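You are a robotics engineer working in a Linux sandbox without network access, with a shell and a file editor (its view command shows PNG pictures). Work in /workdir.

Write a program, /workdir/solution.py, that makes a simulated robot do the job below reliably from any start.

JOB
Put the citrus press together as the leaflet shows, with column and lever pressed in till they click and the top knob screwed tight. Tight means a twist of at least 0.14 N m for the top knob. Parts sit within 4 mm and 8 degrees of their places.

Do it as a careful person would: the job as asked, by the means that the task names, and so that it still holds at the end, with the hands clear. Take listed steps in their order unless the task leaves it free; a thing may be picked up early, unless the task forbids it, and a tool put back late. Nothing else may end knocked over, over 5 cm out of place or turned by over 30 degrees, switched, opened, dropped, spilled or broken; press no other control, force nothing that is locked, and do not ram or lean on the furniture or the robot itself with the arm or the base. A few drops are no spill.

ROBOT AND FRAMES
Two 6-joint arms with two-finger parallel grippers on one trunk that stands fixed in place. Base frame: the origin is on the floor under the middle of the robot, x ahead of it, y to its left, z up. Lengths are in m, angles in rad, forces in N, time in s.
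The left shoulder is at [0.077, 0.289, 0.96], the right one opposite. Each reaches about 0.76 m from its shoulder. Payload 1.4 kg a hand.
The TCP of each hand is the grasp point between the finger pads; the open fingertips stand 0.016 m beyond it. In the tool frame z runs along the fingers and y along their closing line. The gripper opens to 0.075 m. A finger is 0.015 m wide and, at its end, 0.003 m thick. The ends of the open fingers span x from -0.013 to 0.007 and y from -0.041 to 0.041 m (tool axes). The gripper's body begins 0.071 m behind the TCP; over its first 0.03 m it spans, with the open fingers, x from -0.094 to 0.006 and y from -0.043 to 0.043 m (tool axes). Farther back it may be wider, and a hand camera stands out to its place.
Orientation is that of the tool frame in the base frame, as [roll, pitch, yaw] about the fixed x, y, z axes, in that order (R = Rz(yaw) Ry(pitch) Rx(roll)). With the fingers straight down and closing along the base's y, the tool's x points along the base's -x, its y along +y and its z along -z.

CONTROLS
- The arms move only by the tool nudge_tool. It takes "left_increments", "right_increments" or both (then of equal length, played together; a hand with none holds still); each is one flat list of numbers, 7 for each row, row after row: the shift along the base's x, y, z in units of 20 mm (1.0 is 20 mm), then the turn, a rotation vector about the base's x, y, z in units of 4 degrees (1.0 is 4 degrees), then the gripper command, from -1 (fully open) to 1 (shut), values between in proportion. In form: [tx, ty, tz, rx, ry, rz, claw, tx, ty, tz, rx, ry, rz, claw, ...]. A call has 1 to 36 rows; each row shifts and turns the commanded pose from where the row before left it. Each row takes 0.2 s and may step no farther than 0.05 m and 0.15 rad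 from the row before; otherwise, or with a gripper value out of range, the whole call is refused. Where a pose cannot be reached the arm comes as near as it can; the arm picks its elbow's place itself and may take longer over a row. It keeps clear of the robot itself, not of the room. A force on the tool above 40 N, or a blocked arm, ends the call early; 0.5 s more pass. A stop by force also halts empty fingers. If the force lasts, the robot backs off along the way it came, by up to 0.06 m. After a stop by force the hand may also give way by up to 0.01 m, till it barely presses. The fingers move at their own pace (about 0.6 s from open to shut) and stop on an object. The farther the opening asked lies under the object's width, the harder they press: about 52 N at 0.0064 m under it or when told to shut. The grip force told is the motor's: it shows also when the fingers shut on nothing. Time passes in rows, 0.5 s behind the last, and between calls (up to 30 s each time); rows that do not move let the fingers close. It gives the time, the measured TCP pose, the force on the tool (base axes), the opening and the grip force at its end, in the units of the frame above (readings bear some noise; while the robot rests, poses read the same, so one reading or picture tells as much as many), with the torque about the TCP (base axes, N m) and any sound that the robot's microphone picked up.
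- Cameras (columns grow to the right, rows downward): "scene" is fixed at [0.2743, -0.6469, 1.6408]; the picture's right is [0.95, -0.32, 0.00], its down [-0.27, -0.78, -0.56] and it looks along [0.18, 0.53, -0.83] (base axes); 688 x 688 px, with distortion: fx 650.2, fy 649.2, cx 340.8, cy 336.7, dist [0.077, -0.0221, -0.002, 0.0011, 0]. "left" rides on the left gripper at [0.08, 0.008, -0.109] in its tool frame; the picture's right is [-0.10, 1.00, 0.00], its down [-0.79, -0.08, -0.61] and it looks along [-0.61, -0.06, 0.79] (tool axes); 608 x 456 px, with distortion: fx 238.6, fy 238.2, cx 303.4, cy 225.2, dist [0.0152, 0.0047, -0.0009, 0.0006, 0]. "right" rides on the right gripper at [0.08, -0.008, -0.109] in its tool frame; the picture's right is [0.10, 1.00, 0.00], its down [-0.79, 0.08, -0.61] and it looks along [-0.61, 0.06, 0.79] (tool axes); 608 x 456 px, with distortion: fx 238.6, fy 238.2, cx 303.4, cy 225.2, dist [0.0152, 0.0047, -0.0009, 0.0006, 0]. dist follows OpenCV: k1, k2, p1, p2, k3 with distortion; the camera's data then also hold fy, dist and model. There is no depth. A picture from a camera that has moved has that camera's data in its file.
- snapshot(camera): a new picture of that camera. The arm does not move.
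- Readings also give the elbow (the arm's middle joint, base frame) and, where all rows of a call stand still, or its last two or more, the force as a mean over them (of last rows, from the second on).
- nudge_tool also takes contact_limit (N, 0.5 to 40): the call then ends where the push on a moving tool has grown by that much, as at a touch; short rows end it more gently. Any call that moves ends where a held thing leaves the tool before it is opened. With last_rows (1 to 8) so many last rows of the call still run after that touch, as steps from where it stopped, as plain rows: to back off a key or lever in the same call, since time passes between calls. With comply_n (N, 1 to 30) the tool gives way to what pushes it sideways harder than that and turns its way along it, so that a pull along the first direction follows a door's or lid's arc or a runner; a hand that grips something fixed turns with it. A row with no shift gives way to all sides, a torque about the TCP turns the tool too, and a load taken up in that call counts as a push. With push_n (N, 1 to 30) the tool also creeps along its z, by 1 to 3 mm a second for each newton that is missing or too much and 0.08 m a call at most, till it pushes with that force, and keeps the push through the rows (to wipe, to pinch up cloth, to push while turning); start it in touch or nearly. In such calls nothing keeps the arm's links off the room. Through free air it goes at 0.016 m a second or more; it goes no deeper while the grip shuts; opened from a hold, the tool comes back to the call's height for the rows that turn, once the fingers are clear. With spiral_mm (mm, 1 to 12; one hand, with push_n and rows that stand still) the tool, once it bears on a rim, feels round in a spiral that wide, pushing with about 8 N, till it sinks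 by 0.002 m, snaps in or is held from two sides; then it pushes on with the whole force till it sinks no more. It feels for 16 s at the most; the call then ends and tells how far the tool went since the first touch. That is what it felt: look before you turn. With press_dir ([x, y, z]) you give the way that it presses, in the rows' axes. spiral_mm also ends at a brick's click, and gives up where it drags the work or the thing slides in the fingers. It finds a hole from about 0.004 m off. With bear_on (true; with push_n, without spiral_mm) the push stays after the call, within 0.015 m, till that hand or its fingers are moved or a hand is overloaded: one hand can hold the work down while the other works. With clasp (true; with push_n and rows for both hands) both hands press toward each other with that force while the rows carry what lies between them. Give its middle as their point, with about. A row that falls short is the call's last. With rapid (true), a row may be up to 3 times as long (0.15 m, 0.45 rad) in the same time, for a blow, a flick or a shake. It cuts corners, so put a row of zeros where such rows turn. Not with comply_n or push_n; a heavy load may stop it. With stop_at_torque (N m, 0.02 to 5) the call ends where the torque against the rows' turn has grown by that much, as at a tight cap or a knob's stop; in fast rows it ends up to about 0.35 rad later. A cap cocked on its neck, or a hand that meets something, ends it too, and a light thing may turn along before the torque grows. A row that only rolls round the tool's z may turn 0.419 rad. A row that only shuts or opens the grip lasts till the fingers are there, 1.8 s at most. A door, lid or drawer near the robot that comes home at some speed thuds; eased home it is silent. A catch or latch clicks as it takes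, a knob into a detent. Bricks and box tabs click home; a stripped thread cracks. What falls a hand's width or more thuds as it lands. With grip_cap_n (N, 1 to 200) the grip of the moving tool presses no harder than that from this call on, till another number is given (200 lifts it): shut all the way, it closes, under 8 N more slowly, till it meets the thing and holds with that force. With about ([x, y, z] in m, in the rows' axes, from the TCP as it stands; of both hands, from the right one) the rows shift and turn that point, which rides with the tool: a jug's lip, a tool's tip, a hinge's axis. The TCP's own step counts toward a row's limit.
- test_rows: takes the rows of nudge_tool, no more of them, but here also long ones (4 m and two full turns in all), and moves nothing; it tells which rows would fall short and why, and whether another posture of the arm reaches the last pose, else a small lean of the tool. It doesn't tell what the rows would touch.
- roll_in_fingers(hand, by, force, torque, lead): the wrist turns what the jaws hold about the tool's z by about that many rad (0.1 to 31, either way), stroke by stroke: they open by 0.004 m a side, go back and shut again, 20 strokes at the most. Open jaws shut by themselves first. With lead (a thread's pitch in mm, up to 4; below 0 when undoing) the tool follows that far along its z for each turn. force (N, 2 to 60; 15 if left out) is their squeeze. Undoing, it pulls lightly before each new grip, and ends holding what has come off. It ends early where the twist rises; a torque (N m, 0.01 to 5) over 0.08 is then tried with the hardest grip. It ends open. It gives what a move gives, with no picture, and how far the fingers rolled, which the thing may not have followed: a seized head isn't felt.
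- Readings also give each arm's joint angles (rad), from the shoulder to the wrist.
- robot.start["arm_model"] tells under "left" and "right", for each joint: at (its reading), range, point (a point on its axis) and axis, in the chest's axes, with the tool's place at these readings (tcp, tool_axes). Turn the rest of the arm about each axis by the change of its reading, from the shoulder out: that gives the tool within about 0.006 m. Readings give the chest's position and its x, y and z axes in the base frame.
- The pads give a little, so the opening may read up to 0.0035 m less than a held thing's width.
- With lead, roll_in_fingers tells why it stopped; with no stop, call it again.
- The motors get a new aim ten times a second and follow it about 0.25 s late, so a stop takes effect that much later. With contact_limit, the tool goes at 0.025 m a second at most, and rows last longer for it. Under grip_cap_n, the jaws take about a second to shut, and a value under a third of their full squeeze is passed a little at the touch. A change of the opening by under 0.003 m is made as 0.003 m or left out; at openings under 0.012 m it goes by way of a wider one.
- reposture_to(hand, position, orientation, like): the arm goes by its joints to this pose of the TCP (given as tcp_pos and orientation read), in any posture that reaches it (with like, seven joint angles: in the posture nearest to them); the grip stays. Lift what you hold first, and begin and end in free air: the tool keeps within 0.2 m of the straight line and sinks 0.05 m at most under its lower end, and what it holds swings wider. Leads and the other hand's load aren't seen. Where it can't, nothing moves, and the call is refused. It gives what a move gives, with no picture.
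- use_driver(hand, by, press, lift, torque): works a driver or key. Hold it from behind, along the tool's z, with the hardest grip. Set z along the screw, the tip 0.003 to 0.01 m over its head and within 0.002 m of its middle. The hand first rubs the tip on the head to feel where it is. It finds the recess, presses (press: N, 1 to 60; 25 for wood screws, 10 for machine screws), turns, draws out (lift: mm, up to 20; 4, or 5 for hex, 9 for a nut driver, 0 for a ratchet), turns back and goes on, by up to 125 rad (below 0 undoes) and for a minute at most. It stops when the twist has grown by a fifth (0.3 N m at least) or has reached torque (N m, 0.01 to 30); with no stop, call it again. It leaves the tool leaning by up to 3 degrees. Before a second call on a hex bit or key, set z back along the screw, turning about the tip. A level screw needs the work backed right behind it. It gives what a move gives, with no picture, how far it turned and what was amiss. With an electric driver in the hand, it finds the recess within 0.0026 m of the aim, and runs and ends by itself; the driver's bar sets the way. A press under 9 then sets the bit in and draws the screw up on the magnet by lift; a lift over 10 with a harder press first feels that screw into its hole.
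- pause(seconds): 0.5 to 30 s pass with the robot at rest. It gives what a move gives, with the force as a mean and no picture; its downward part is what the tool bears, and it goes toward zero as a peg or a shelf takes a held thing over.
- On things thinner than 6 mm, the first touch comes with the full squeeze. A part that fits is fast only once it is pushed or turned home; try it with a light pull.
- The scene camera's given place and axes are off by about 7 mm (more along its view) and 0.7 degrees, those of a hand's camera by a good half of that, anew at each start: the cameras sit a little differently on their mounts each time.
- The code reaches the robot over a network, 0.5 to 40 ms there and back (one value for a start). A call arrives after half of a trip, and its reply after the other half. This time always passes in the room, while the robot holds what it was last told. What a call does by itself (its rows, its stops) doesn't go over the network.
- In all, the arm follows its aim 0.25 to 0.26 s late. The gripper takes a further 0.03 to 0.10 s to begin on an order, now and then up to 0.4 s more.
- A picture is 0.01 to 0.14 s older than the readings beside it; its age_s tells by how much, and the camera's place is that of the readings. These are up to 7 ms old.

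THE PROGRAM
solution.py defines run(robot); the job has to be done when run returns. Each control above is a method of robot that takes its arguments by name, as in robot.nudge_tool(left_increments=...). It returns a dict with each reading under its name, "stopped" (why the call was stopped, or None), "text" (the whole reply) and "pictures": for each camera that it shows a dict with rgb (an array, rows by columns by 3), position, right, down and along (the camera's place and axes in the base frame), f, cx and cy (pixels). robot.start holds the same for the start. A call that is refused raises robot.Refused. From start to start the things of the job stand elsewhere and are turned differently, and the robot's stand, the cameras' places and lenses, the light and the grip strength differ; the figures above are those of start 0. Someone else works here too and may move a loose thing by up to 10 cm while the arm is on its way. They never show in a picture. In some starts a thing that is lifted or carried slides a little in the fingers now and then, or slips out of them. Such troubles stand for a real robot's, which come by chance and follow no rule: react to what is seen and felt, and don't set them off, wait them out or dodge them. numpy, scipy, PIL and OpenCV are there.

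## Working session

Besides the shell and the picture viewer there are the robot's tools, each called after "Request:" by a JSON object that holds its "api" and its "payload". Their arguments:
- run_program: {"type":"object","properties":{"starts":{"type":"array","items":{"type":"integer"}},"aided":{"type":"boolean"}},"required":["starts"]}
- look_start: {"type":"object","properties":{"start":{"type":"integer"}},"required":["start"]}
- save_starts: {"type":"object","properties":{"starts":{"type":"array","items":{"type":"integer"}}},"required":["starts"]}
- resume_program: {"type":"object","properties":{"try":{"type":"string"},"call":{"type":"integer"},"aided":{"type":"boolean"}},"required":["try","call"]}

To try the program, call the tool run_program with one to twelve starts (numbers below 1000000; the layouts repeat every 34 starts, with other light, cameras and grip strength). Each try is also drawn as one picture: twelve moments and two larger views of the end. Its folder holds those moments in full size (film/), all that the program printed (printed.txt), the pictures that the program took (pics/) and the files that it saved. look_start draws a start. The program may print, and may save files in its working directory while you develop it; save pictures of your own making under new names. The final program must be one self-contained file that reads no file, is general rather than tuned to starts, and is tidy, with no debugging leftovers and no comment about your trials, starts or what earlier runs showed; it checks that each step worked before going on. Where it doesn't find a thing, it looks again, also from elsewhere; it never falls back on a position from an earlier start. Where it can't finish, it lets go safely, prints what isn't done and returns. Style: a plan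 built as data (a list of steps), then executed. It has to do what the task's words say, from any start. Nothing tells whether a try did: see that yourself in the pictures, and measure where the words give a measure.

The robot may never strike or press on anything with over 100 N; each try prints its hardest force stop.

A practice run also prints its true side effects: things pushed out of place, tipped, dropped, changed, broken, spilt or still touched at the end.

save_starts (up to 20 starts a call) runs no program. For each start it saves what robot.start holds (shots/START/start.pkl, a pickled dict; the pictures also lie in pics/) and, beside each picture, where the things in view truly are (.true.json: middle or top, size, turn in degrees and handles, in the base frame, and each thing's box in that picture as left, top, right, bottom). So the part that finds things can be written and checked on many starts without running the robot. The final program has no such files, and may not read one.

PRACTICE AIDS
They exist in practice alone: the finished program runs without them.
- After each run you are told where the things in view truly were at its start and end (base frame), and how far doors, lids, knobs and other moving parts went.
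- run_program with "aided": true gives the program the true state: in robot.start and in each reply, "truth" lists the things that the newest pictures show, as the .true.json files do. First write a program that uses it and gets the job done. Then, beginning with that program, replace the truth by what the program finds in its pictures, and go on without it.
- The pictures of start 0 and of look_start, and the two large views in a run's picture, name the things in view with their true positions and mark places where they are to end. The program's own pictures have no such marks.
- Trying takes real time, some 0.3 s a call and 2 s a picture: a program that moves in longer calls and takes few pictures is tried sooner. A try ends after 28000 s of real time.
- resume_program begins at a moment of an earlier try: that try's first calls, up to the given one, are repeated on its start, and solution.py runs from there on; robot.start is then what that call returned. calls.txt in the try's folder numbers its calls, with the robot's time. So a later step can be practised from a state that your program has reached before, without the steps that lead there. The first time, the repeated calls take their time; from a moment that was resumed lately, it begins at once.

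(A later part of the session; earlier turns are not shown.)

```bash
cd /workdir && cat src/h_rig.py src/j_hands.py
```

```text
# ---------------------------------------------------------------- moving and looking

PARKED = {"left": np.array([0.35, -0.45, 1.9, 1.4, 0, 0]), "right": np.array([-0.35, -0.45, 1.9, 1.4, 0, 0])}


class Snag(Exception):
    """Something did not go as meant; the step that meets it tries anew."""


def other_hand(hand):
    return HANDS[1 - HANDS.index(hand)]


def eased(count):
    run = np.arange(1, count + 1) / count
    return run * run * (3 - 2 * run)


class Rig:
    """The robot with its belief: moves in the true base frame, and takes pictures into the belief."""

    DRAG = np.array([2.5, 5.0, 2.0, 4.0, 4.5, 3.5]) * 1e-3
    STIFFNESS = np.array([80.0, 80.0, 70.0, 14.0, 12.0, 12.0])

    def __init__(self, robot):
        self.robot, self.belief, self.reply, self.chance = robot, Belief(), robot.start, np.random.default_rng(1)
        self.aim = {hand: self.reading(hand) for hand in HANDS}
        self.asked = {hand: FULL_OPEN for hand in HANDS}
        self.bias = {hand: np.zeros(6) for hand in HANDS}
        self.way = {hand: np.zeros(6) for hand in HANDS}
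        self.adrift = {hand: False for hand in HANDS}
        self.clicks, self.missed = 0, dict.fromkeys(PARTS, 0)
        self.note(robot.start)
        self.wanted = {hand: self.joints(hand) for hand in HANDS}
        for camera in ("scene", *HANDS):
            self.mount(View(camera, robot.start["pictures"][camera]))

    def mount(self, view):
        """Start a camera's pose off; a hand's camera is set right by the fingers that it sees."""
        name, hand = view.camera + " camera", view.camera if view.camera in HANDS else None
        local = nominal_mount(hand) if hand else view.told
        axes = np.kron(np.eye(2), local[:3, :3])
        doubt = spread_of((3, 3, 5.5), 0.35) if hand else spread_of((6, 6, 11), 0.6)
        self.belief.put(name, local, axes @ doubt @ axes.T, hand)
        if hand:
            view.pose, tool = self.belief.pose(name), self.tool(hand)
            fingers, body = gripper_meshes(hand, round(self.opening(hand) / MM))
            slopes, doubt = self.belief.between(hand, name)
            fit = Fit(view, fingers, tool, doubt, [(body, tool)])
            if fit.support > 0.4:
                self.belief.learn(slopes, doubt, fit.twist, fit.left)

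    def reading(self, hand):
        return pose(self.reply[hand + "_tcp_pos"], Rotation.from_euler("xyz", self.reply[hand + "_orientation"]).as_matrix())

    def note(self, reply):
        self.reply = reply
        self.clicks += any(word in str(reply.get("heard")) for word in ("snap", "click"))
        for hand in HANDS:
            swing, lift, _, elbow, pitch, yaw, roll = reply[hand + "_joint angles"]
            side = 1 if hand == "right" else -1
            q = np.array([side * swing, lift, elbow, pitch, side * (np.pi / 2 - yaw), side * roll])
            q += np.linalg.lstsq(jacobian(hand, q), twist_between(forward(hand, q), self.reading(hand)), rcond=0.02)[0]
            self.belief.moved(hand, q)

    def tool(self, hand):
        return self.belief.pose(hand)

    def joints(self, hand):
        return self.belief.arms[hand].q

    def opening(self, hand):
        return self.reply[hand + "_opening"]

    def twisting(self, hand):
        """The torque on the tool about the upright."""
        return self.reply[hand + "_moment"][2]

    def room(self, hand, ignore=(), alone=False):
        other = other_hand(hand)
        return Room(self.belief, hand, ignore, None if alone else arm_balls(self.belief, other, self.opening(other)))

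    def play(self, hand, aims, **options):
        """Send the commanded poses as rows; returns why they ended early, or None."""
        rows, last = [], self.aim[hand]
        for aim in aims:
            step = twist_between(last, aim)
            count = 1 + int(max(np.linalg.norm(step[:3]) / 0.048, np.linalg.norm(step[3:]) / 0.145))
            rows += [[*step[:3] / count / 0.02, *step[3:] / count / (4 * DEG), 1 - 2 * self.asked[hand] / FULL_OPEN]] * count
            last = aim
        for first in range(0, len(rows), 36):
            flat = [float(x) for row in rows[first:first + 36] for x in row]
            self.note(self.robot.nudge_tool(**{hand + "_increments": flat}, **options))
            ended = self.reply["stopped"] or next((str(value) for key, value in self.reply.items() if "out of reach" in key), None)
            if ended:
                self.anchor(hand)
                return ended
        self.aim[hand] = last
        return None

    def anchor(self, hand):
        """Rows count from the commanded pose, which an early end leaves unknown: name it anew, right where the arm is."""
        arm = self.belief.arms[hand]
        arm.load, self.way[hand], self.bias[hand], self.wanted[hand] = arm.mass, np.zeros(6), np.zeros(6), arm.q
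        aim = self.aim_for(hand, arm.q)
        try:
            self.note(self.robot.reposture_to(hand=hand, position=aim[:3, 3].tolist(), like=list(self.reply[hand + "_joint angles"]),
                                              orientation=Rotation.from_matrix(aim[:3, :3]).as_euler("xyz").tolist()))
            self.adrift[hand] = bool(self.reply["stopped"])
        except self.robot.Refused:
            self.adrift[hand] = True
        self.aim[hand] = self.reading(hand) if self.adrift[hand] else aim

    def aim_for(self, hand, q):
        """The pose to command for a posture: ahead of each joint's friction and of the load's sag."""
        weight = holding_torques(hand, q, self.belief.arms[hand].load) - holding_torques(hand, q, 0.0)
        ahead = self.way[hand] * self.DRAG + self.bias[hand] - weight / self.STIFFNESS
        return forward(hand, np.clip(q + ahead, JOINT_LOW - [0, 0, 0.12, 0, 0, 0], JOINT_HIGH))

    def follow(self, hand, postures, **options):
        """Go through joint postures; returns why that ended early, or None."""
        if leeway(np.array(postures)).min() < -0.12:
            raise Snag("out of reach")
        aims, last = [], self.joints(hand)
        for q in postures:
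            self.way[hand] = np.clip(self.way[hand] + (q - last) / 0.002, -1, 1)
            aims.append(self.aim_for(hand, q))
            self.wanted[hand] = last = q
        return self.play(hand, aims, **options)

    def travel(self, hand, goal, ignore=()):
        """Go to a joint posture by a free way."""
        if self.adrift[hand]:
            self.anchor(hand)
        path = self.room(hand, ignore).route(self.joints(hand), goal, self.opening(hand), self.chance)
        if path is None:
            raise Snag("no free way")
        postures = []
        for a, b in zip(path, path[1:]):
            tools = forward(hand, np.linspace(a, b, 9))
            length, turn = np.sum([gap(A, B) for A, B in zip(tools, tools[1:])], 0)
            count = 2 + int(max(length / 0.03, turn / 0.095, abs(b - a).max() / 0.12))
            postures += [a + (b - a) * u for u in eased(count)] + [b]
        ended = self.follow(hand, postures)
        if ended:
            raise Snag(ended)

    def travel_to_best(self, hand, postures, scores):
        """Go to the best of the postures that can be got to; tells whether one could."""
        for q in postures[np.argsort(-scores)[:3]]:
            try:
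                self.travel(hand, q)
                return True
            except Snag:
                continue
        return False

    def park(self, hand):
        if abs(self.joints(hand) - PARKED[hand]).max() > 0.1:
            self.travel(hand, PARKED[hand])

    def slide(self, hand, goal, step=0.012, **options):
        """Go to a tool pose in a straight line; returns why it ended early, or None."""
        arm = self.belief.arms[hand]
        start, arm.load = self.tool(hand), arm.mass
        twist = twist_between(start, goal)
        count = 1 + int(max(np.linalg.norm(twist[:3]) / step, np.linalg.norm(twist[3:]) / 0.06))
        tools = np.array([nudged(start, twist * u) for u in eased(count)])
        return self.follow(hand, arm.joints(tools), **options)

    def settle(self, hand, goal, sideways=0.001, upward=0.0018, point=(0, 0, 0), tries=5):
        """Correct in free air till a point of the tool frame is where the goal puts it; tells whether it got there."""
        wanted = self.belief.arms[hand].joints(goal)
        for attempt in range(tries + 1):
            miss = carry(goal, point) - carry(self.tool(hand), point)
            if np.linalg.norm(miss[:2]) < sideways and abs(miss[2]) < upward and gap(self.tool(hand), goal)[1] < 0.8 * DEG:
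                return True
            if attempt < tries:
                self.bias[hand] = np.clip(self.bias[hand] + 0.5 * (self.wanted[hand] - self.joints(hand)), -0.04, 0.04)
                self.follow(hand, [wanted])
        return False

    def trim(self, hand, miss):
        """Aim ahead by part of a miss that is given as a shift of the tool."""
        change = np.linalg.lstsq(jacobian(hand, self.joints(hand)), np.r_[0.6 * miss, 0, 0, 0], rcond=0.02)[0]
        self.bias[hand] = np.clip(self.bias[hand] + change, -0.04, 0.04)

    def strain(self, hand, q):
        """How far the most strained joint gives for each newton that the tool presses down with."""
        return (abs(holding_torques(hand, q, 1 / 9.81) - holding_torques(hand, q, 0.0)) / self.STIFFNESS).max(-1)

    def press(self, hand, goal, force, stir=0.0, rows=2):
        """Stay at the goal and bear down by straining the joints, while circling in ever wider and then narrower rounds."""
        arm, run = self.belief.arms[hand], np.arange(1, rows + 1)
        radii = stir * abs(np.sin(np.pi * run / rows)) ** 0.7
        tools = np.array([shift(r * np.cos(k), r * np.sin(k)) @ goal for k, r in zip(run, radii)])
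        arm.load = arm.mass - force / 9.81
        return self.follow(hand, arm.joints(tools))

    def jab(self, hand, goal, force):
        """One short push down on the spot; a lasting strain of that size would count as a blocked arm."""
        arm, aims = self.belief.arms[hand], []
        for share in (0.5, 1, 0.5, 0):
            arm.load = arm.mass - share * force / 9.81
            aims.append(self.aim_for(hand, arm.joints(goal)))
        return self.play(hand, aims)

    def jaws(self, hand, opening, force=None):
        self.asked[hand] = opening
        self.play(hand, [self.aim[hand]], **({"grip_cap_n": force} if force else {}))

    def picture(self, camera):
        view = View(camera, self.robot.snapshot(camera=camera)["pictures"][camera])
        view.posture = self.joints(camera) if camera in HANDS else None
        self.mask(view)
        return view

    def mask(self, view):
        view.pose = self.belief.pose(view.camera + " camera")
        pieces, centres, radii = [(TRUNK, np.eye(4))] if view.camera == "scene" else [], [], []
        for hand, arm in self.belief.arms.items():
            pieces += [(mesh, self.tool(hand)) for mesh in gripper_meshes(hand, round(self.opening(hand) / MM))]
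            links, sizes = link_balls(hand, arm.q + arm.bent(arm.q))
            centres += list(links)
            radii += list(sizes * 1.1)
            if hand != view.camera:
                centres += list(carry(self.tool(hand), [(x, 0, -0.123) for x in np.linspace(0.089, 0, 9)]))
                radii += [0.021] + [0.011] * 8
        view.block(pieces, (centres, radii))

    def study(self, view, first=(), only=None):
        """Learn from each part that the picture should show, the surest first; returns the fits by name."""
        belief, camera, worth = self.belief, view.camera + " camera", {}
        for name in belief.parts() if only is None else only:
            points = carry(belief.pose(name), PARTS[name].hull)
            size = view.shows(points).sum() * (view.focal[0] * 0.008 / max(view.depth(points.mean(0)), 0.05)) ** 2
            if size > 500 or (name in first and size > 0):
                worth[name] = size / (np.trace(belief.between(name, camera)[1][:3, :3]) + 0.002 ** 2)
        fits = {name: belief.sight(view, name) for name in sorted(worth, key=worth.get, reverse=True)}
        for name, fit in fits.items():
            self.missed[name] = 0 if fit.support > 0.6 * PARTS[name].crisp else self.missed[name] + (fit.seen > 40 and not fit.good)
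        return fits

    def look(self, camera, first=()):
        return self.study(self.picture(camera), first)

    def viewpoints(self, hand, target, distances):
        """Free postures from which the hand's camera sees the target, with the unit rays from the target to the camera."""
        room, mount = self.room(hand), self.belief.local[hand + " camera"]
        ahead = np.arctan2(*(target - SHOULDER[hand])[1::-1])
        turn, tilt, distance, aside = np.array(list(itertools.product(
            np.arange(-100, 101, 12.5) * DEG, np.arange(-10, 91, 10) * DEG, distances, (-0.5, 0, 0.5)))).T
        tools = np.tile(np.eye(4), (len(turn), 1, 1))
        tools[:, :3, :3] = aimed(ahead + turn, tilt)
        local = carry(mount, unit(np.c_[aside, 0 * aside - 0.42, 0 * aside + 1]) * distance[:, None])
        tools[:, :3, 3] = target - np.einsum("nij,nj->ni", tools[:, :3, :3], local)
        q = room.arm.joints(tools)
        able = leeway(q) > 0.1
        able[able] = room.clearance(q[able], self.opening(hand)) > 0.028
        rays = placed(tools[able], mount[None, :3, 3])[:, 0] - target
        return q[able], rays, abs(aside[able])


# ---------------------------------------------------------------- taking and setting down

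class Hands:
    """Takes parts up, looks at them in the fingers and sets them down."""

    def __init__(self, rig):
        self.rig, self.belief = rig, rig.belief
        self.name, self.held, self.origin = None, None, None

    def reach(self, hand, tool, ignore=()):
        q = self.belief.arms[hand].joints(tool)
        if leeway(q) < 0:
            raise Snag("out of reach")
        self.rig.travel(hand, q, ignore)

    def roomiest(self, hand, tool, width):
        """The opening with which the fingers pass down to a grasp with the most room."""
        room, tools = self.rig.room(hand), np.array([raised(tool, height) for height in np.linspace(0, 0.03, 5)])

        def worth(opening):
            points, radii = gripper_balls(round(opening, 3), True)
            return min(room.to_things(placed(tools, points), radii).min(), 0.008) - 0.03 * opening

        return max((jaw_gap(width, extra) for extra in (0.01, 0.014, 0.018, 0.024)), key=worth)

    def get_ready(self, hand, opening):
        """Get the other arm out of the way, and set the empty fingers to an opening where they meet nothing in doing so."""
        rig, room = self.rig, self.rig.room(hand, alone=True)
        rig.park(other_hand(hand))
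        if min(room.clearance(rig.joints(hand), width, True) for width in np.linspace(rig.opening(hand), opening, 4)) < 0.012:
            rig.park(hand)
        rig.jaws(hand, opening, 200)
        if rig.opening(hand) > opening + 0.004:
            rig.jaws(hand, FULL_OPEN)
            raise Snag("something is between the fingers")

    def pinch(self, name, leg, force):
        """Bring the fingers round a part, looking on the way, and shut them."""
        rig, belief, hand = self.rig, self.belief, leg.hand

        def grasp(height=0.0):
            return raised(askew(belief.pose(name) @ leg.variant @ leg.grasp, leg.skew), height)

        self.get_ready(hand, FULL_OPEN if leg.skew else self.roomiest(hand, grasp(), leg.width))
        self.reach(hand, grasp(PICK_RISE))
        for height, margin, within in ((0.025, 3.0, 0.002), (0.0, 1.0, 0.0015)):
            belief.loosen(name, spread_of((margin, margin, 0), (0, 0, margin * (PARTS[name].turns < 9))))
            fit = rig.look(hand, [name]).get(name)
            if fit and fit.seen > 30 and fit.support < 0.55 * PARTS[name].crisp:
                raise Snag(f"the {name} is not where it was")
            ended = rig.slide(hand, grasp(height))
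            if ended:
                raise Snag(ended)
            rig.settle(hand, grasp(height), within, 0.0015 + height / 5, tries=3)
        if gap(rig.tool(hand), grasp())[0] > 0.005:
            raise Snag(f"the fingers do not get round the {name}")
        rig.jaws(hand, 0.0, force)
        if not max(leg.width - 0.005, 0.0005) < rig.opening(hand) < leg.width + (0.025 if leg.skew else 0.003):
            raise Snag(f"the fingers did not close on the {name}")

    def drag(self, name, leg):
        """Slide a thing over the table to the leg's goal."""
        rig, belief, hand = self.rig, self.belief, leg.hand
        self.pinch(name, leg, 200)
        start, lay = rig.tool(hand), belief.pose(name)
        rig.slide(hand, leg.goal @ inv(lay) @ start, 0.006)
        belief.put(name, shift(*(rig.tool(hand) - start)[:2, 3]) @ lay, resting_doubt(name, 6, 5))
        self.free(hand)
        for camera in (hand, "scene"):
            rig.look(camera, [name])

    def take(self, name, leg, force):
        rig, belief, hand = self.rig, self.belief, leg.hand
        self.pinch(name, leg, force)
        if leg.skew:
            leg = replace(leg, width=max(leg.width, rig.opening(hand)))
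            self.see_swing(name, leg)
        self.name, self.held, self.origin = name, leg, belief.pose(name) @ leg.variant
        belief.hand_over(name, hand)
        belief.loosen(name, belief.in_fingers(name, (0.5, 3, 0.5), (3, 1, 3)))
        if not leg.skew:
            square = belief.in_fingers(name, (50, 0.3, 50), (0.7, 50, 0.7))
            belief.pin(name, hand, rig.tool(hand) @ inv(leg.variant @ leg.grasp), square)
        belief.arms[hand].mass, belief.arms[hand].wobble = PARTS[name].mass, 0.5 if leg.width > 0.008 else 5.0
        rig.slide(hand, raised(rig.tool(hand), PICK_RISE))
        self.look_at_held()

    def see_swing(self, name, leg):
        """See how far a part that was pinched askew has swung into line."""
        view, lies, doubt = self.rig.picture(leg.hand), self.belief.pose(name), resting_doubt(name, 5, 6)
        square = lies @ leg.variant @ leg.grasp
        fits = [Fit(view, PARTS[name].mesh, askew(square, share * leg.skew) @ inv(square) @ lies, doubt) for share in (1, 0.7, 0.35, 0)]
        self.belief.put(name, level(max(fits, key=lambda fit: fit.support)), doubt)
        self.rig.study(view, [name])

    def holds(self):
        return self.held is not None and self.rig.opening(self.held.hand) > max(self.held.width - (0.02 if self.held.skew else 0.007), 0.0005)

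    def check_hold(self):
        if not self.holds():
            raise Snag(f"the {self.name} slipped out of the fingers")

    def look_at_held(self, others=()):
        self.check_hold()
        self.belief.loosen(self.name, self.belief.slid(self.name, 1.5))
        self.rig.look(self.held.hand, [self.name, *others])

    def tool_for(self, goal):
        self.check_hold()
        return goal @ inv(self.belief.local[self.name] @ self.held.variant)

    def set_down(self, goal):
        rig, hand, name, variant = self.rig, self.held.hand, self.name, self.held.variant
        self.reach(hand, self.tool_for(raised(goal, 0.04)))
        self.look_at_held()
        rig.slide(hand, self.tool_for(raised(goal, 0.008)))
        rig.settle(hand, self.tool_for(raised(goal, 0.005)), 0.003, 0.0015, tries=3)
        rig.slide(hand, self.tool_for(raised(goal, -0.005)), 0.004)
        self.let_go()
        self.belief.put(name, goal @ inv(variant), resting_doubt(name, 4, 4))
        self.withdraw(hand)
        rig.look(hand, [name])

    def let_go(self):
        rig, hand = self.rig, self.held.hand
        self.belief.hand_over(self.name, None)
        self.belief.arms[hand].mass = 0.0
        rig.slide(hand, rig.tool(hand))
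        rig.jaws(hand, jaw_gap(self.held.width, PICK_GAP), 200)
        self.name, self.held = None, None

    def give_up(self):
        """The held part is gone from the fingers."""
        self.belief.forget(self.name)
        self.belief.arms[self.held.hand].mass = 0.0
        self.name, self.held = None, None

    def free(self, hand):
        """Open the fingers if they are shut on something, and get them away from whatever is near."""
        rig = self.rig
        if rig.asked[hand] == 0:
            rig.jaws(hand, jaw_gap(rig.opening(hand), PICK_GAP), 200)
        if rig.room(hand, alone=True).clearance(rig.joints(hand), rig.opening(hand)) < 0.015:
            self.withdraw(hand)

    def way_out(self, hand, tool):
        """The tool pose at the end of the freest straight way out of this one, for the open fingers."""
        room, options = self.rig.room(hand), [(-1.0, tool)]
        for back, up, length in itertools.product((0, 1, 3), (0, 1), (0.03, 0.06)):
            if back or up:
                way = unit(up * UP - back * tool[:3, 2])
                tools = np.array([shift(*way * d) @ tool for d in np.linspace(0.004, length, 8)])
                q = room.arm.joints(tools)
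                if leeway(q).min() > 0:
                    clear = np.minimum(room.clearance(q, self.rig.opening(hand), True), 0.02)
                    options.append((4 * min(clear.min(), 0.004) + clear[-1] + 0.3 * clear.mean() + 0.01 * length, tools[-1]))
        return max(options, key=lambda option: option[0])[1]

    def withdraw(self, hand):
        self.rig.slide(hand, self.way_out(hand, self.rig.tool(hand)), 0.015)

    def enter(self, hand, tool, names):
        """Bring the open fingers round the first of the named parts, and look on the way."""
        local = inv(self.belief.pose(names[0])) @ tool
        self.reach(hand, self.way_out(hand, tool))
        self.rig.look(hand, names)
        self.rig.slide(hand, self.belief.pose(names[0]) @ local)

    def watch(self, hand, target, worker, anew):
        """Bring the free hand's camera to where it sees the target past the working arm, and from another side than that arm's
        camera or, when it is to look anew, than before."""
        rig = self.rig
        q, rays, aside = rig.viewpoints(hand, target, (0.17, 0.22, 0.28, 0.36))
        centres, radii = arm_balls(self.belief, worker, rig.opening(worker), loaded=False)
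        lines = target + unit(rays)[:, None] * np.linspace(0.025, 0.2, 12)[:, None]
        past = np.minimum(Room.to_balls(lines, 0.0, centres, radii), 0.02)
        known = unit(self.belief.pose((hand if anew else worker) + " camera")[:3, 3] - target)
        score = (60 * past - 6 * np.linalg.norm(rays, axis=1) - (4 if anew else 1.5) * abs(unit(rays) @ known) - 0.4 * aside
                 - 2 * abs(unit(rays)[:, 2] - 0.3) - 0.1 * np.linalg.norm(q - rig.joints(hand), axis=1))
        return rig.travel_to_best(hand, q, score)
```

```bash
cd /workdir && cat src/i_finder.py src/f_belief.py
```

```text
# ---------------------------------------------------------------- finding things

SURVEY = [("left", (0.34, 0.27)), ("left", (0.58, 0.22)), ("left", (0.58, -0.05)), ("left", (0.34, 0.0)),
          ("right", (0.34, -0.22)), ("right", (0.58, -0.25)), ("right", (0.58, -0.52)), ("right", (0.34, -0.5))]
COLUMN_BODY = 0.204
SEARCHED = np.array([(0.1, -0.8), (0.95, 0.46)])


class Volume:
    """The colours that some pictures show at each point of a grid over the table, leaving out the things that are known."""

    def __init__(self, views, known, cell, height):
        self.cell, self.border = cell, 30
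        self.low = np.r_[SEARCHED[0] - self.border * cell, TABLE_TOP + cell / 2]
        self.shape = np.r_[np.ceil(np.ptp(SEARCHED, axis=0) / cell) + 2 * self.border, np.ceil(height / cell)].astype(int)
        cells = np.indices(self.shape[:2] - 2 * self.border).reshape(2, -1).T + self.border
        self.feet, self.spots = cells @ (self.shape[1] * self.shape[2], self.shape[2]), self.low[:2] + cells * cell
        self.tints, weights = np.zeros((self.shape.prod(), 6), np.float32), np.zeros(self.shape.prod(), np.float32)
        least = np.ones_like(weights)
        for view in views:
            clear = view.clear_of(known)
            for layer in range(self.shape[2]):
                points = np.c_[self.spots, np.full(len(cells), self.low[2] + layer * cell)]
                shown = np.flatnonzero(view.shows(points))
                u, v = view.cells(view.project(points[shown]))
                shown, tints = shown[clear[v, u]], view.tints[v, u][clear[v, u]] * view.TINT
                at, weight = self.feet[shown] + layer, np.minimum(view.focal[0] * MM / view.depth(points[shown]), 0.9) ** 2
                self.tints[at] += weight[:, None] * tints
                weights[at] += weight
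                least[at] = np.minimum(least[at], tints[:, NOT_WOOD])
        wood = (self.tints[:, NOT_WOOD] < 0.3 * weights).reshape(self.shape)[..., 0]
        self.tints /= weights[:, None] + 0.015
        self.filled = (self.tints[:, NOT_WOOD] + np.where(weights > 0, least, 0.5)) / 2
        patches, count = ndimage.label(ndimage.binary_opening(wood, iterations=2))
        self.table = np.zeros(wood.shape, np.uint8)
        if count:
            sizes = np.bincount(patches[patches > 0])
            top = np.argwhere((sizes > 0.1 * sizes.max())[patches])
            cv2.fillConvexPoly(self.table, cv2.convexHull(top[:, ::-1].astype(np.int32)), 1)

    def offsets(self, points):
        cells = np.round(points / self.cell - (0, 0, 0.5)).astype(int)
        return np.clip(cells, (-self.border, -self.border, 0), (self.border, self.border, self.shape[2] - 1)) @ (
            self.shape[1] * self.shape[2], self.shape[2], 1)

    def candidates(self, part, rest, count):
        """The poses at which the part's colours are there and the space around it is empty, best first."""
        chance, found, half = np.random.default_rng(0), [], self.shape[2] * self.cell / 2
        tinted = ndimage.maximum_filter(self.tints[:, part.tint].reshape(self.shape).max(2), 7)
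        tinted *= part.name in ("base", "leaflet") or self.table
        hopeful = np.flatnonzero(tinted.ravel()[self.feet // self.shape[2]] > 0.35)
        rest = shift(*-carry(rest, part.mesh.centre)[:2]) @ rest
        inside, outside = (chance.permutation(points[abs(carry(rest, points)[:, 2] - half) < half + slack])[:140]
                           for points, slack in ((part.hull, 0.002), (part.halo, 0)))
        turns = part.turns if abs(rest[2, 2]) > 0.99 else 1
        for yaw in np.arange(*part.headings / turns - (0, 0.01), np.clip(0.011 / part.mesh.radius, 0.08, 0.4)):
            T = rot_z(yaw) @ rest
            within, without, tints = self.offsets(carry(T, inside)), self.offsets(carry(T, outside)), part.tints(inside)
            likely = hopeful[self.tints[self.feet[hopeful, None] + within[:16], tints[:16]].mean(1) > 0.3]
            feet = self.feet[likely, None]
            score = self.tints[feet + within, tints].mean(1) - self.filled[feet + without].mean(1)
            found += [(score[k], shift(*self.spots[likely[k]], TABLE_TOP) @ T) for k in np.argsort(-score)[:300]]
        chosen = []
        for score, T in sorted(found, key=lambda one: -one[0]):
            if len(chosen) == count or score < 0.05:
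                break
            if all(np.linalg.norm(carry(T, part.mesh.centre) - carry(kept, part.mesh.centre)) > max(0.025, 0.3 * part.mesh.radius)
                   or (abs(part.alike @ inv(kept)[None] @ T - np.eye(4))[:, :3, :3].max((1, 2)).min() > 0.7) for kept in chosen):
                chosen.append(T)
        return chosen


def nearer_first(spot):
    return sorted(HANDS, key=lambda hand: np.linalg.norm(SHOULDER[hand] - spot))


def level(fit):
    return nudged(fit.expected, fit.twist * (1, 1, 0, 0, 0, 1))


class Finder:
    def __init__(self, rig):
        self.rig, self.belief, self.eyes, self.met = rig, rig.belief, [], set()

    def look_over(self, hand, spot, distances):
        """A picture of a spot from well above it, and from elsewhere than before; None if there is no such place."""
        rig, target = self.rig, np.r_[spot, TABLE_TOP + 0.02][:3]
        rig.park(other_hand(hand))
        q, rays, aside = rig.viewpoints(hand, target, distances)
        new = np.min([np.linalg.norm(target + rays - eye, axis=1) for eye in self.eyes] + [np.full(len(q), 0.12)], 0)
        score = 2 * np.minimum(unit(rays)[:, 2], 0.9) + 8 * new - 0.5 * aside - 0.15 * np.linalg.norm(q - rig.joints(hand), axis=1)
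        if not rig.travel_to_best(hand, q, score):
            return None
        self.eyes.append(self.belief.pose(hand + " camera")[:3, 3])
        return rig.picture(hand)

    def tour(self, stops, distances):
        """A picture of the whole scene, and one of each spot by the hand that is named with it."""
        for hand in HANDS:
            self.rig.park(hand)
        views = [self.rig.picture("scene")] + [self.look_over(hand, spot, distances) for hand, spot in stops]
        return [view for view in views if view is not None and view.tints is not None]

    def close_ups(self, spot):
        near, far = nearer_first(spot)
        return self.tour([(far, spot), (near, spot), (near, spot)], (0.24, 0.3, 0.36))

    def missing(self):
        return [name for name in PARTS if name not in self.belief.local]

    def search(self, views=()):
        """Look till nothing is missing: in the given pictures first, then all over the table, from new places each time."""
        for attempt in range(not views, 4):
            if not self.missing():
                return
            views = self.tour(SURVEY, (0.34, 0.4) if attempt < 2 else (0.27, 0.34)) if attempt else views
            if "base" in self.missing():
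                self.find_base(views)
            if "leaflet" in self.missing() and "base" in self.belief.local:
                self.find(["leaflet"], views, cell=0.008, height=0.03)
            if "base" in self.belief.local:
                self.find([name for name in self.missing() if name != "leaflet"], views)
        if self.missing():
            raise Snag("not found: " + ", ".join(self.missing()))

    def revisit(self, views):
        """Go through earlier pictures, with the belief's arm put back to where each was taken."""
        for view in views:
            now = self.rig.joints(view.camera) if view.camera in HANDS else None
            if now is not None:
                self.belief.moved(view.camera, view.posture)
            view.pose = self.belief.pose(view.camera + " camera")
            yield view
            view.pose = self.belief.pose(view.camera + " camera")
            if now is not None:
                self.belief.moved(view.camera, now)

    def known(self):
        return [(PARTS[name].mesh, self.belief.pose(name)) for name in self.belief.parts()]

    @staticmethod
    def clearest(part, T, views):
        def size(view):
            points = carry(T, part.hull)
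            return view.shows(points).mean() ** 2 * min(view.focal[0] * MM / max(view.depth(points.mean(0)), 0.05), 1.0)

        return sorted(views, key=size, reverse=True)[:4]

    def checked(self, part, T, views, on_table=True):
        """A candidate laid onto the edges of the pictures that show it best: how well it fits (1 as usual), and its better pose."""
        supports, phases, place = [], part.phases, max(4, 0.1 * part.mesh.radius / MM)
        for view in self.clearest(part, T, views):
            doubt = resting_doubt(part.name, place, 6) + spread_of(1.5, 0.3) if on_table else spread_of((2, 2, 5), (3, 3, 5))
            fit = max((Fit(view, part.mesh, T @ phase, doubt, self.known()) for phase in phases), key=lambda fit: fit.support)
            if fit.seen > 25:
                supports.append(fit.support / part.crisp)
                if supports[-1] > 0.6:
                    T, phases = level(fit) if on_table else fit.pose, phases[:1]
            if len(supports) == 2 and max(supports) < 0.5:
                break
        return (np.mean(sorted(supports)[-3:]) if len(supports) > 1 else 0.0), T

    def propped(self, part, T, views):
        """Like checked, for a candidate that may lean on something."""
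        doubt, T = spread_of((6, 6, 7), (9, 9, 7)), raised(T, 0.005)
        for view in self.clearest(part, T, views):
            fit = Fit(view, part.mesh, T, doubt, self.known())
            if fit.seen > 25 and fit.support > 0.65 * part.crisp:
                T, doubt = fit.pose, fit.left + spread_of(2.5, 3)
        rating, T = self.checked(part, T, views, False)
        return (rating - 0.12) * (carry(T, part.hull)[:, 2].min() > TABLE_TOP - 0.004), T

    def rated(self, part, volume, views, count):
        """Ratings and poses for a part. One that was met before may have fallen over since, or onto something."""
        fallen = part.name in self.met
        guesses = [T for rest in (part.falls if fallen else [part.rest]) for T in volume.candidates(part, rest, count)]
        options = sorted((self.checked(part, T, views) for T in guesses), key=lambda option: -option[0])
        if fallen and options and options[0][0] < 0.92:
            options += [self.propped(part, T, views) for _, T in options[:5]]
        return options

    def overlaps(self, part, T):
        points = carry(T, part.hull)
        return any((PARTS[name].solid.distance(carry(inv(self.belief.pose(name)), points)) < 0).mean() > 0.04
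                   or (part.solid.distance(carry(inv(T) @ self.belief.pose(name), PARTS[name].hull)) < 0).mean() > 0.04
                   for name in self.belief.parts())

    def find(self, names, views, cell=0.005, height=0.065):
        """Take those of the named things into the belief that the pictures show, the clearest first."""
        found, before = [], None
        while len(found) not in (before, len(names)):
            volume, before = Volume(list(self.revisit(views)), self.known(), cell, height), len(found)
            many = len(names) - before > 3 and not found
            options = [(*option, name) for name in names if name not in found
                       for option in self.rated(PARTS[name], volume, views, 6 if many else 8)]
            del volume
            for rating, T, name in sorted(options, key=lambda option: -option[0]):
                if rating > (0.85 if many else 0.68) and name not in found and not self.overlaps(PARTS[name], T):
                    self.admit(name, T)
                    found.append(name)
        for view in self.revisit(views):
            self.rig.study(view, only=found)
        if "column" in found:
            self.turn_stud_right(views)

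    def admit(self, name, T):
        part = PARTS[name]
        doubt = resting_doubt(name, 5, 4) if part.lies_flat(T) else spread_of(4, 4)
        doubt[3:, 3:] += np.outer(T[:3, 2], T[:3, 2]) * (len(part.phases) > 1) * (90 * DEG) ** 2
        self.belief.put(name, T, doubt)
        self.rig.missed[name] = 0
        self.met.add(name)

    def find_among(self, name, poses, views, need):
        """Take a part into the belief if the pictures show it near one of the poses; tells whether they do."""
        views = list(self.revisit(views))
        rating, T = max((self.checked(PARTS[name], T, views, False) for T in poses), key=lambda option: option[0])
        log('among',name,rating)
        if rating > need:
            self.belief.put(name, T, spread_of(3, 3))
            for view in self.revisit(views):
                self.rig.study(view, [name], only=[name])
        return rating > need

    def turn_stud_right(self, views):
        """The column's ends look much alike; the stud's is the one where the middle reaches beyond the flanks."""
        for tip in carry(self.belief.pose("column"), np.outer((0, COLUMN_BODY), UP)):
            view = self.look_over(nearer_first(tip)[0], tip, (0.22, 0.27, 0.33))
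            if view is not None and view.tints is not None:
                self.rig.study(view, ["column"])
                views = [*views, view]
        T, votes, weights = self.belief.pose("column"), np.zeros(2), np.zeros(2)
        for view, end in itertools.product(list(self.revisit(views)), (0, 1)):
            axis = carry(T, np.outer(end * COLUMN_BODY + (2 * end - 1) * np.arange(-8, 23) * MM, UP))
            aside = 0.008 * unit(np.cross(T[:3, 2], axis[8] - view.pose[:3, 3]))
            lines = np.array([axis, axis + aside, axis - aside])
            if view.shows(lines).all():
                middle, *flanks = (view.tints[v, u, NOT_WOOD].sum() * view.TINT for u, v in map(view.cells, view.project(lines)))
                weight = (np.linalg.norm(np.diff(view.project(lines[1:, 8]), axis=0)) * np.linalg.norm(
                    np.diff(view.project(axis[[0, -1]]), axis=0))) ** 2
                votes[end] += weight * (middle - np.mean(flanks))
                weights[end] += weight
        beyond = (votes + 3e3 * 3.5) / (weights + 3e3)
        log('stud',beyond,weights)
        if beyond[0] > beyond[1]:
            self.belief.put("column", T @ shift(z=COLUMN_BODY) @ rot_x(np.pi), resting_doubt("column", 5, 1))
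            for view in self.revisit(views):
                self.rig.study(view, only=["column"])

    def find_base(self, views):
        """The base is found in one picture alone; by it the cameras of all the others are set right."""
        part, options = PARTS["base"], []
        for view in self.revisit(views):
            for T in Volume([view], [], 0.008, 0.05).candidates(part, part.rest, 3):
                fit = Fit(view, part.mesh, T, spread_of((14, 14, 6), (2, 2, 12)))
                options.append((fit.support * min(fit.seen, 150), fit.support, level(fit), view))
        _, support, T, first = max(options, key=lambda option: option[0], default=(0, 0, None, None))
        if support > 0.55:
            self.belief.put("base", T, resting_doubt("base", 30, 6))
            self.rig.missed["base"] = 0
            for view in self.revisit([first] + [view for view in views if view is not first]):
                self.belief.sight(view, "base", 0.5)

    def calibrate(self, hand):
        """Look at the base from two quite different postures, to learn how this arm's readings are off."""
        rig, centre = self.rig, carry(self.belief.pose("base"), PARTS["base"].mesh.centre)
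        rig.park(other_hand(hand))
        for liking in (-1, 1):
            q, rays, aside = rig.viewpoints(hand, centre, (0.28, 0.34))
            score = (liking * np.linalg.norm(q - rig.joints(hand), axis=1) - 0.3 * aside - 3 * np.maximum(0.6 - unit(rays)[:, 2], 0)
                     - 9 * (self.belief.arms[hand].tool(q)[:, 2, 3] < TABLE_TOP + 0.12))
            if rig.travel_to_best(hand, q, score):
                rig.look(hand)


# ---------------------------------------------------------------- what the robot believes

class ArmModel:
    """Where the tool truly is for given joint readings: joint offsets, sag, and offsets of shoulder and tool."""

    OFFSET, SAG, FOOT, TOOL, WANDER = (slice(6 * k, 6 * k + 6) for k in range(5))
    EXPECTED = np.r_[np.zeros(6), 0, 0.001, 0.0006, 0.007, 0.007, 0, np.zeros(18)]
    DOUBT = np.r_[np.array([1, 1.2, 1.2, 3, 2.5, 3]) * DEG, 1e-6, 0.001, 0.001, 0.003, 0.004, 1e-6,
                  np.array([7, 7, 7]) * MM, np.array([0.5, 0.5, 0.5]) * DEG,
                  np.array([1, 1, 1]) * MM, np.array([0.25, 0.25, 0.25]) * DEG,
                  np.array([0.6, 0.6, 0.6]) * MM, np.array([0.16, 0.16, 0.16]) * DEG]

    def __init__(self, hand):
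        self.hand, self.errors, self.q = hand, self.EXPECTED.copy(), None
        self.mass = self.load = 0.0
        self.wobble = 0.5

    def ends(self):
        foot = shift(*SHOULDER[self.hand])
        return nudged(foot, self.errors[self.FOOT]) @ inv(foot), nudged(np.eye(4), self.errors[self.TOOL] + self.errors[self.WANDER])

    def bent(self, q):
        return self.errors[self.OFFSET] + self.errors[self.SAG] * holding_torques(self.hand, q, self.load)

    def tool(self, q):
        foot, tip = self.ends()
        return foot @ forward(self.hand, q + self.bent(q)) @ tip

    def joints(self, tool):
        foot, tip = self.ends()
        q = backward(self.hand, inv(foot) @ tool @ inv(tip))
        return q - self.bent(q - self.errors[self.OFFSET])

    def slopes(self):
        """How the tool's twist depends on the errors, in the present posture."""
        tool, joints = self.tool(self.q), jacobian(self.hand, self.q + self.bent(self.q))
        axes = np.kron(np.eye(2), tool[:3, :3])
        return np.hstack([joints, joints * holding_torques(self.hand, self.q, self.load),
                          lever_arm(tool[:3, 3] - SHOULDER[self.hand]), axes, axes])


def resting_doubt(name, place, turn):
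    """The doubt of a thing that lies on the table; the lever rocks on its thick end."""
    return spread_of((place, place, 1.0), (2, 2, turn)) if name == "lever" else spread_of((place, place, 0.15), (0.1, 0.1, turn))


class Belief:
    """One Kalman filter over the arms' errors and the poses of cameras and parts, each relative to what carries it."""

    def __init__(self):
        self.arms = {hand: ArmModel(hand) for hand in HANDS}
        self.index = {hand: slice(30 * k, 30 * k + 30) for k, hand in enumerate(HANDS)}
        names = ["left camera", "right camera", "scene camera", *PARTS]
        self.index.update({name: slice(60 + 6 * k, 66 + 6 * k) for k, name in enumerate(names)})
        self.doubt = np.diag(np.r_[ArmModel.DOUBT, ArmModel.DOUBT, np.ones(6 * len(names))] ** 2)
        self.local, self.carrier = {}, {}

    def put(self, name, local, doubt, carrier=None):
        at = self.index[name]
        self.doubt[at], self.doubt[:, at] = 0, 0
        self.doubt[at, at] = doubt
        self.local[name], self.carrier[name] = local, carrier

    def forget(self, name):
        self.local.pop(name, None)
        self.carrier.pop(name, None)

    def loosen(self, name, doubt):
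        """Admit that the thing may have shifted; the doubt is given in the base's axes."""
        axes = np.kron(np.eye(2), self.pose(self.carrier[name])[:3, :3])
        self.doubt[self.index[name], self.index[name]] += axes.T @ doubt @ axes

    def unsettle(self, hand, doubt):
        """Admit that the tool may be farther off its readings in this posture than it is on the whole."""
        at = np.arange(len(self.doubt))[self.index[hand]][ArmModel.WANDER]
        self.doubt[np.ix_(at, at)] += doubt

    def parts(self, carrier="any"):
        return [name for name in self.local if name in PARTS and carrier in ("any", self.carrier[name])]

    def pose(self, name):
        if name is None:
            return np.eye(4)
        if name in HANDS:
            return self.arms[name].tool(self.arms[name].q)
        return self.pose(self.carrier[name]) @ self.local[name]

    def on_table(self, name):
        return self.carrier[name] is None and carry(self.pose(name), PARTS[name].hull)[:, 2].min() < TABLE_TOP + 0.008

    def slopes(self, name, point):
        """How the twist of the thing about the point depends on the filter's state."""
        out = np.zeros((6, len(self.doubt)))
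        while name is not None:
            own = (self.arms[name].slopes() if name in HANDS else
                   np.kron(np.eye(2), self.pose(self.carrier[name])[:3, :3]))
            out[:, self.index[name]] = lever_arm(point - self.pose(name)[:3, 3]) @ own
            name = self.carrier.get(name)
        return out

    def between(self, name, other, point=None):
        """Slopes and doubt of the thing's twist as seen from the other."""
        point = self.pose(name)[:3, 3] if point is None else point
        slopes = self.slopes(name, point) - self.slopes(other, point)
        return slopes, slopes @ self.doubt @ slopes.T + spread_of(0.01, 0.002)

    def hand_over(self, name, carrier):
        """From now on the thing rides on the carrier (None: the table)."""
        slopes, _ = self.between(name, carrier)
        change = np.eye(len(self.doubt))
        change[self.index[name]] = np.kron(np.eye(2), self.pose(carrier)[:3, :3].T) @ slopes
        self.doubt = change @ self.doubt @ change.T
        self.local[name], self.carrier[name] = inv(self.pose(carrier)) @ self.pose(name), carrier

    def moved(self, hand, q):
        arm = self.arms[hand]
        kept = 1.0 if arm.q is None else np.exp(-np.linalg.norm(q - arm.q) / 1.2)
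        at = np.arange(len(self.doubt))[self.index[hand]][arm.WANDER]
        self.doubt[at] *= kept
        self.doubt[:, at] *= kept
        self.doubt[at, at] += (1 - kept ** 2) * arm.DOUBT[arm.WANDER] ** 2
        arm.errors[arm.WANDER] *= kept
        arm.q = q

    def learn(self, slopes, doubt, twist, left):
        """Take in that a twist of the given doubt has turned out as told, with so much doubt left."""
        gain = self.doubt @ slopes.T @ np.linalg.inv(doubt)
        self.doubt = self.doubt - gain @ (doubt - left) @ gain.T
        self.doubt = (self.doubt + self.doubt.T) / 2
        step = gain @ twist
        for hand, arm in self.arms.items():
            arm.errors += step[self.index[hand]]
        for name in self.local:
            self.local[name] = nudged(self.local[name], step[self.index[name]])

    def pin(self, name, other, T, noise):
        """Take in that the thing stands at T, in the base frame, to within the noise."""
        slopes, doubt = self.between(name, other)
        gain = doubt @ np.linalg.inv(doubt + noise)
        self.learn(slopes, doubt, gain @ twist_between(self.pose(name), T), doubt - gain @ doubt)

    def in_fingers(self, name, shifts, turns):
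        """A doubt of a held part that is given about the TCP and in the tool's axes."""
        tool = self.pose(self.carrier[name])
        change = lever_arm(self.pose(name)[:3, 3] - tool[:3, 3]) @ np.kron(np.eye(2), tool[:3, :3])
        return change @ spread_of(shifts, turns) @ change.T

    def slid(self, name, way):
        """The doubt of a held part that may have slid so many mm between the pads."""
        wobble = self.arms[self.carrier[name]].wobble * np.sqrt(way / 6)
        return self.in_fingers(name, (way, 0.1, way), (wobble, way / 0.6, wobble))

    def sight(self, view, name, need=0.33):
        """Fit one part in a picture and, if it is there, learn from it. It may have slid in the fingers or on the table."""
        part, camera, held = PARTS[name], view.camera + " camera", self.carrier[name] == view.camera
        view.pose = self.pose(camera)
        covers = [(PARTS[other].mesh, self.pose(other)) for other in self.parts() if other != name]
        slopes, doubt = self.between(name, camera)
        fit = Fit(view, part.mesh, self.pose(name), doubt, covers)
        if fit.seen > 40 and (held or (self.on_table(name) and fit.support < 0.7 * part.crisp)):
            slack = self.slid(name, 6) if held else resting_doubt(name, 9, 7)
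            slid = Fit(view, part.mesh, self.pose(name), doubt + slack, covers)
            gain = -0.03 if fit.surprise > 4 else 0.07 if held else 0.18
            if slid.seen > 40 and slid.support > max(0.75 * part.crisp, fit.support + gain):
                self.loosen(name, slack)
                fit, (slopes, doubt) = slid, self.between(name, camera)
        fit.good = fit.support > need and fit.surprise < 5.5
        if fit.good:
            self.learn(slopes, doubt, fit.twist, fit.left)
        return fit
```

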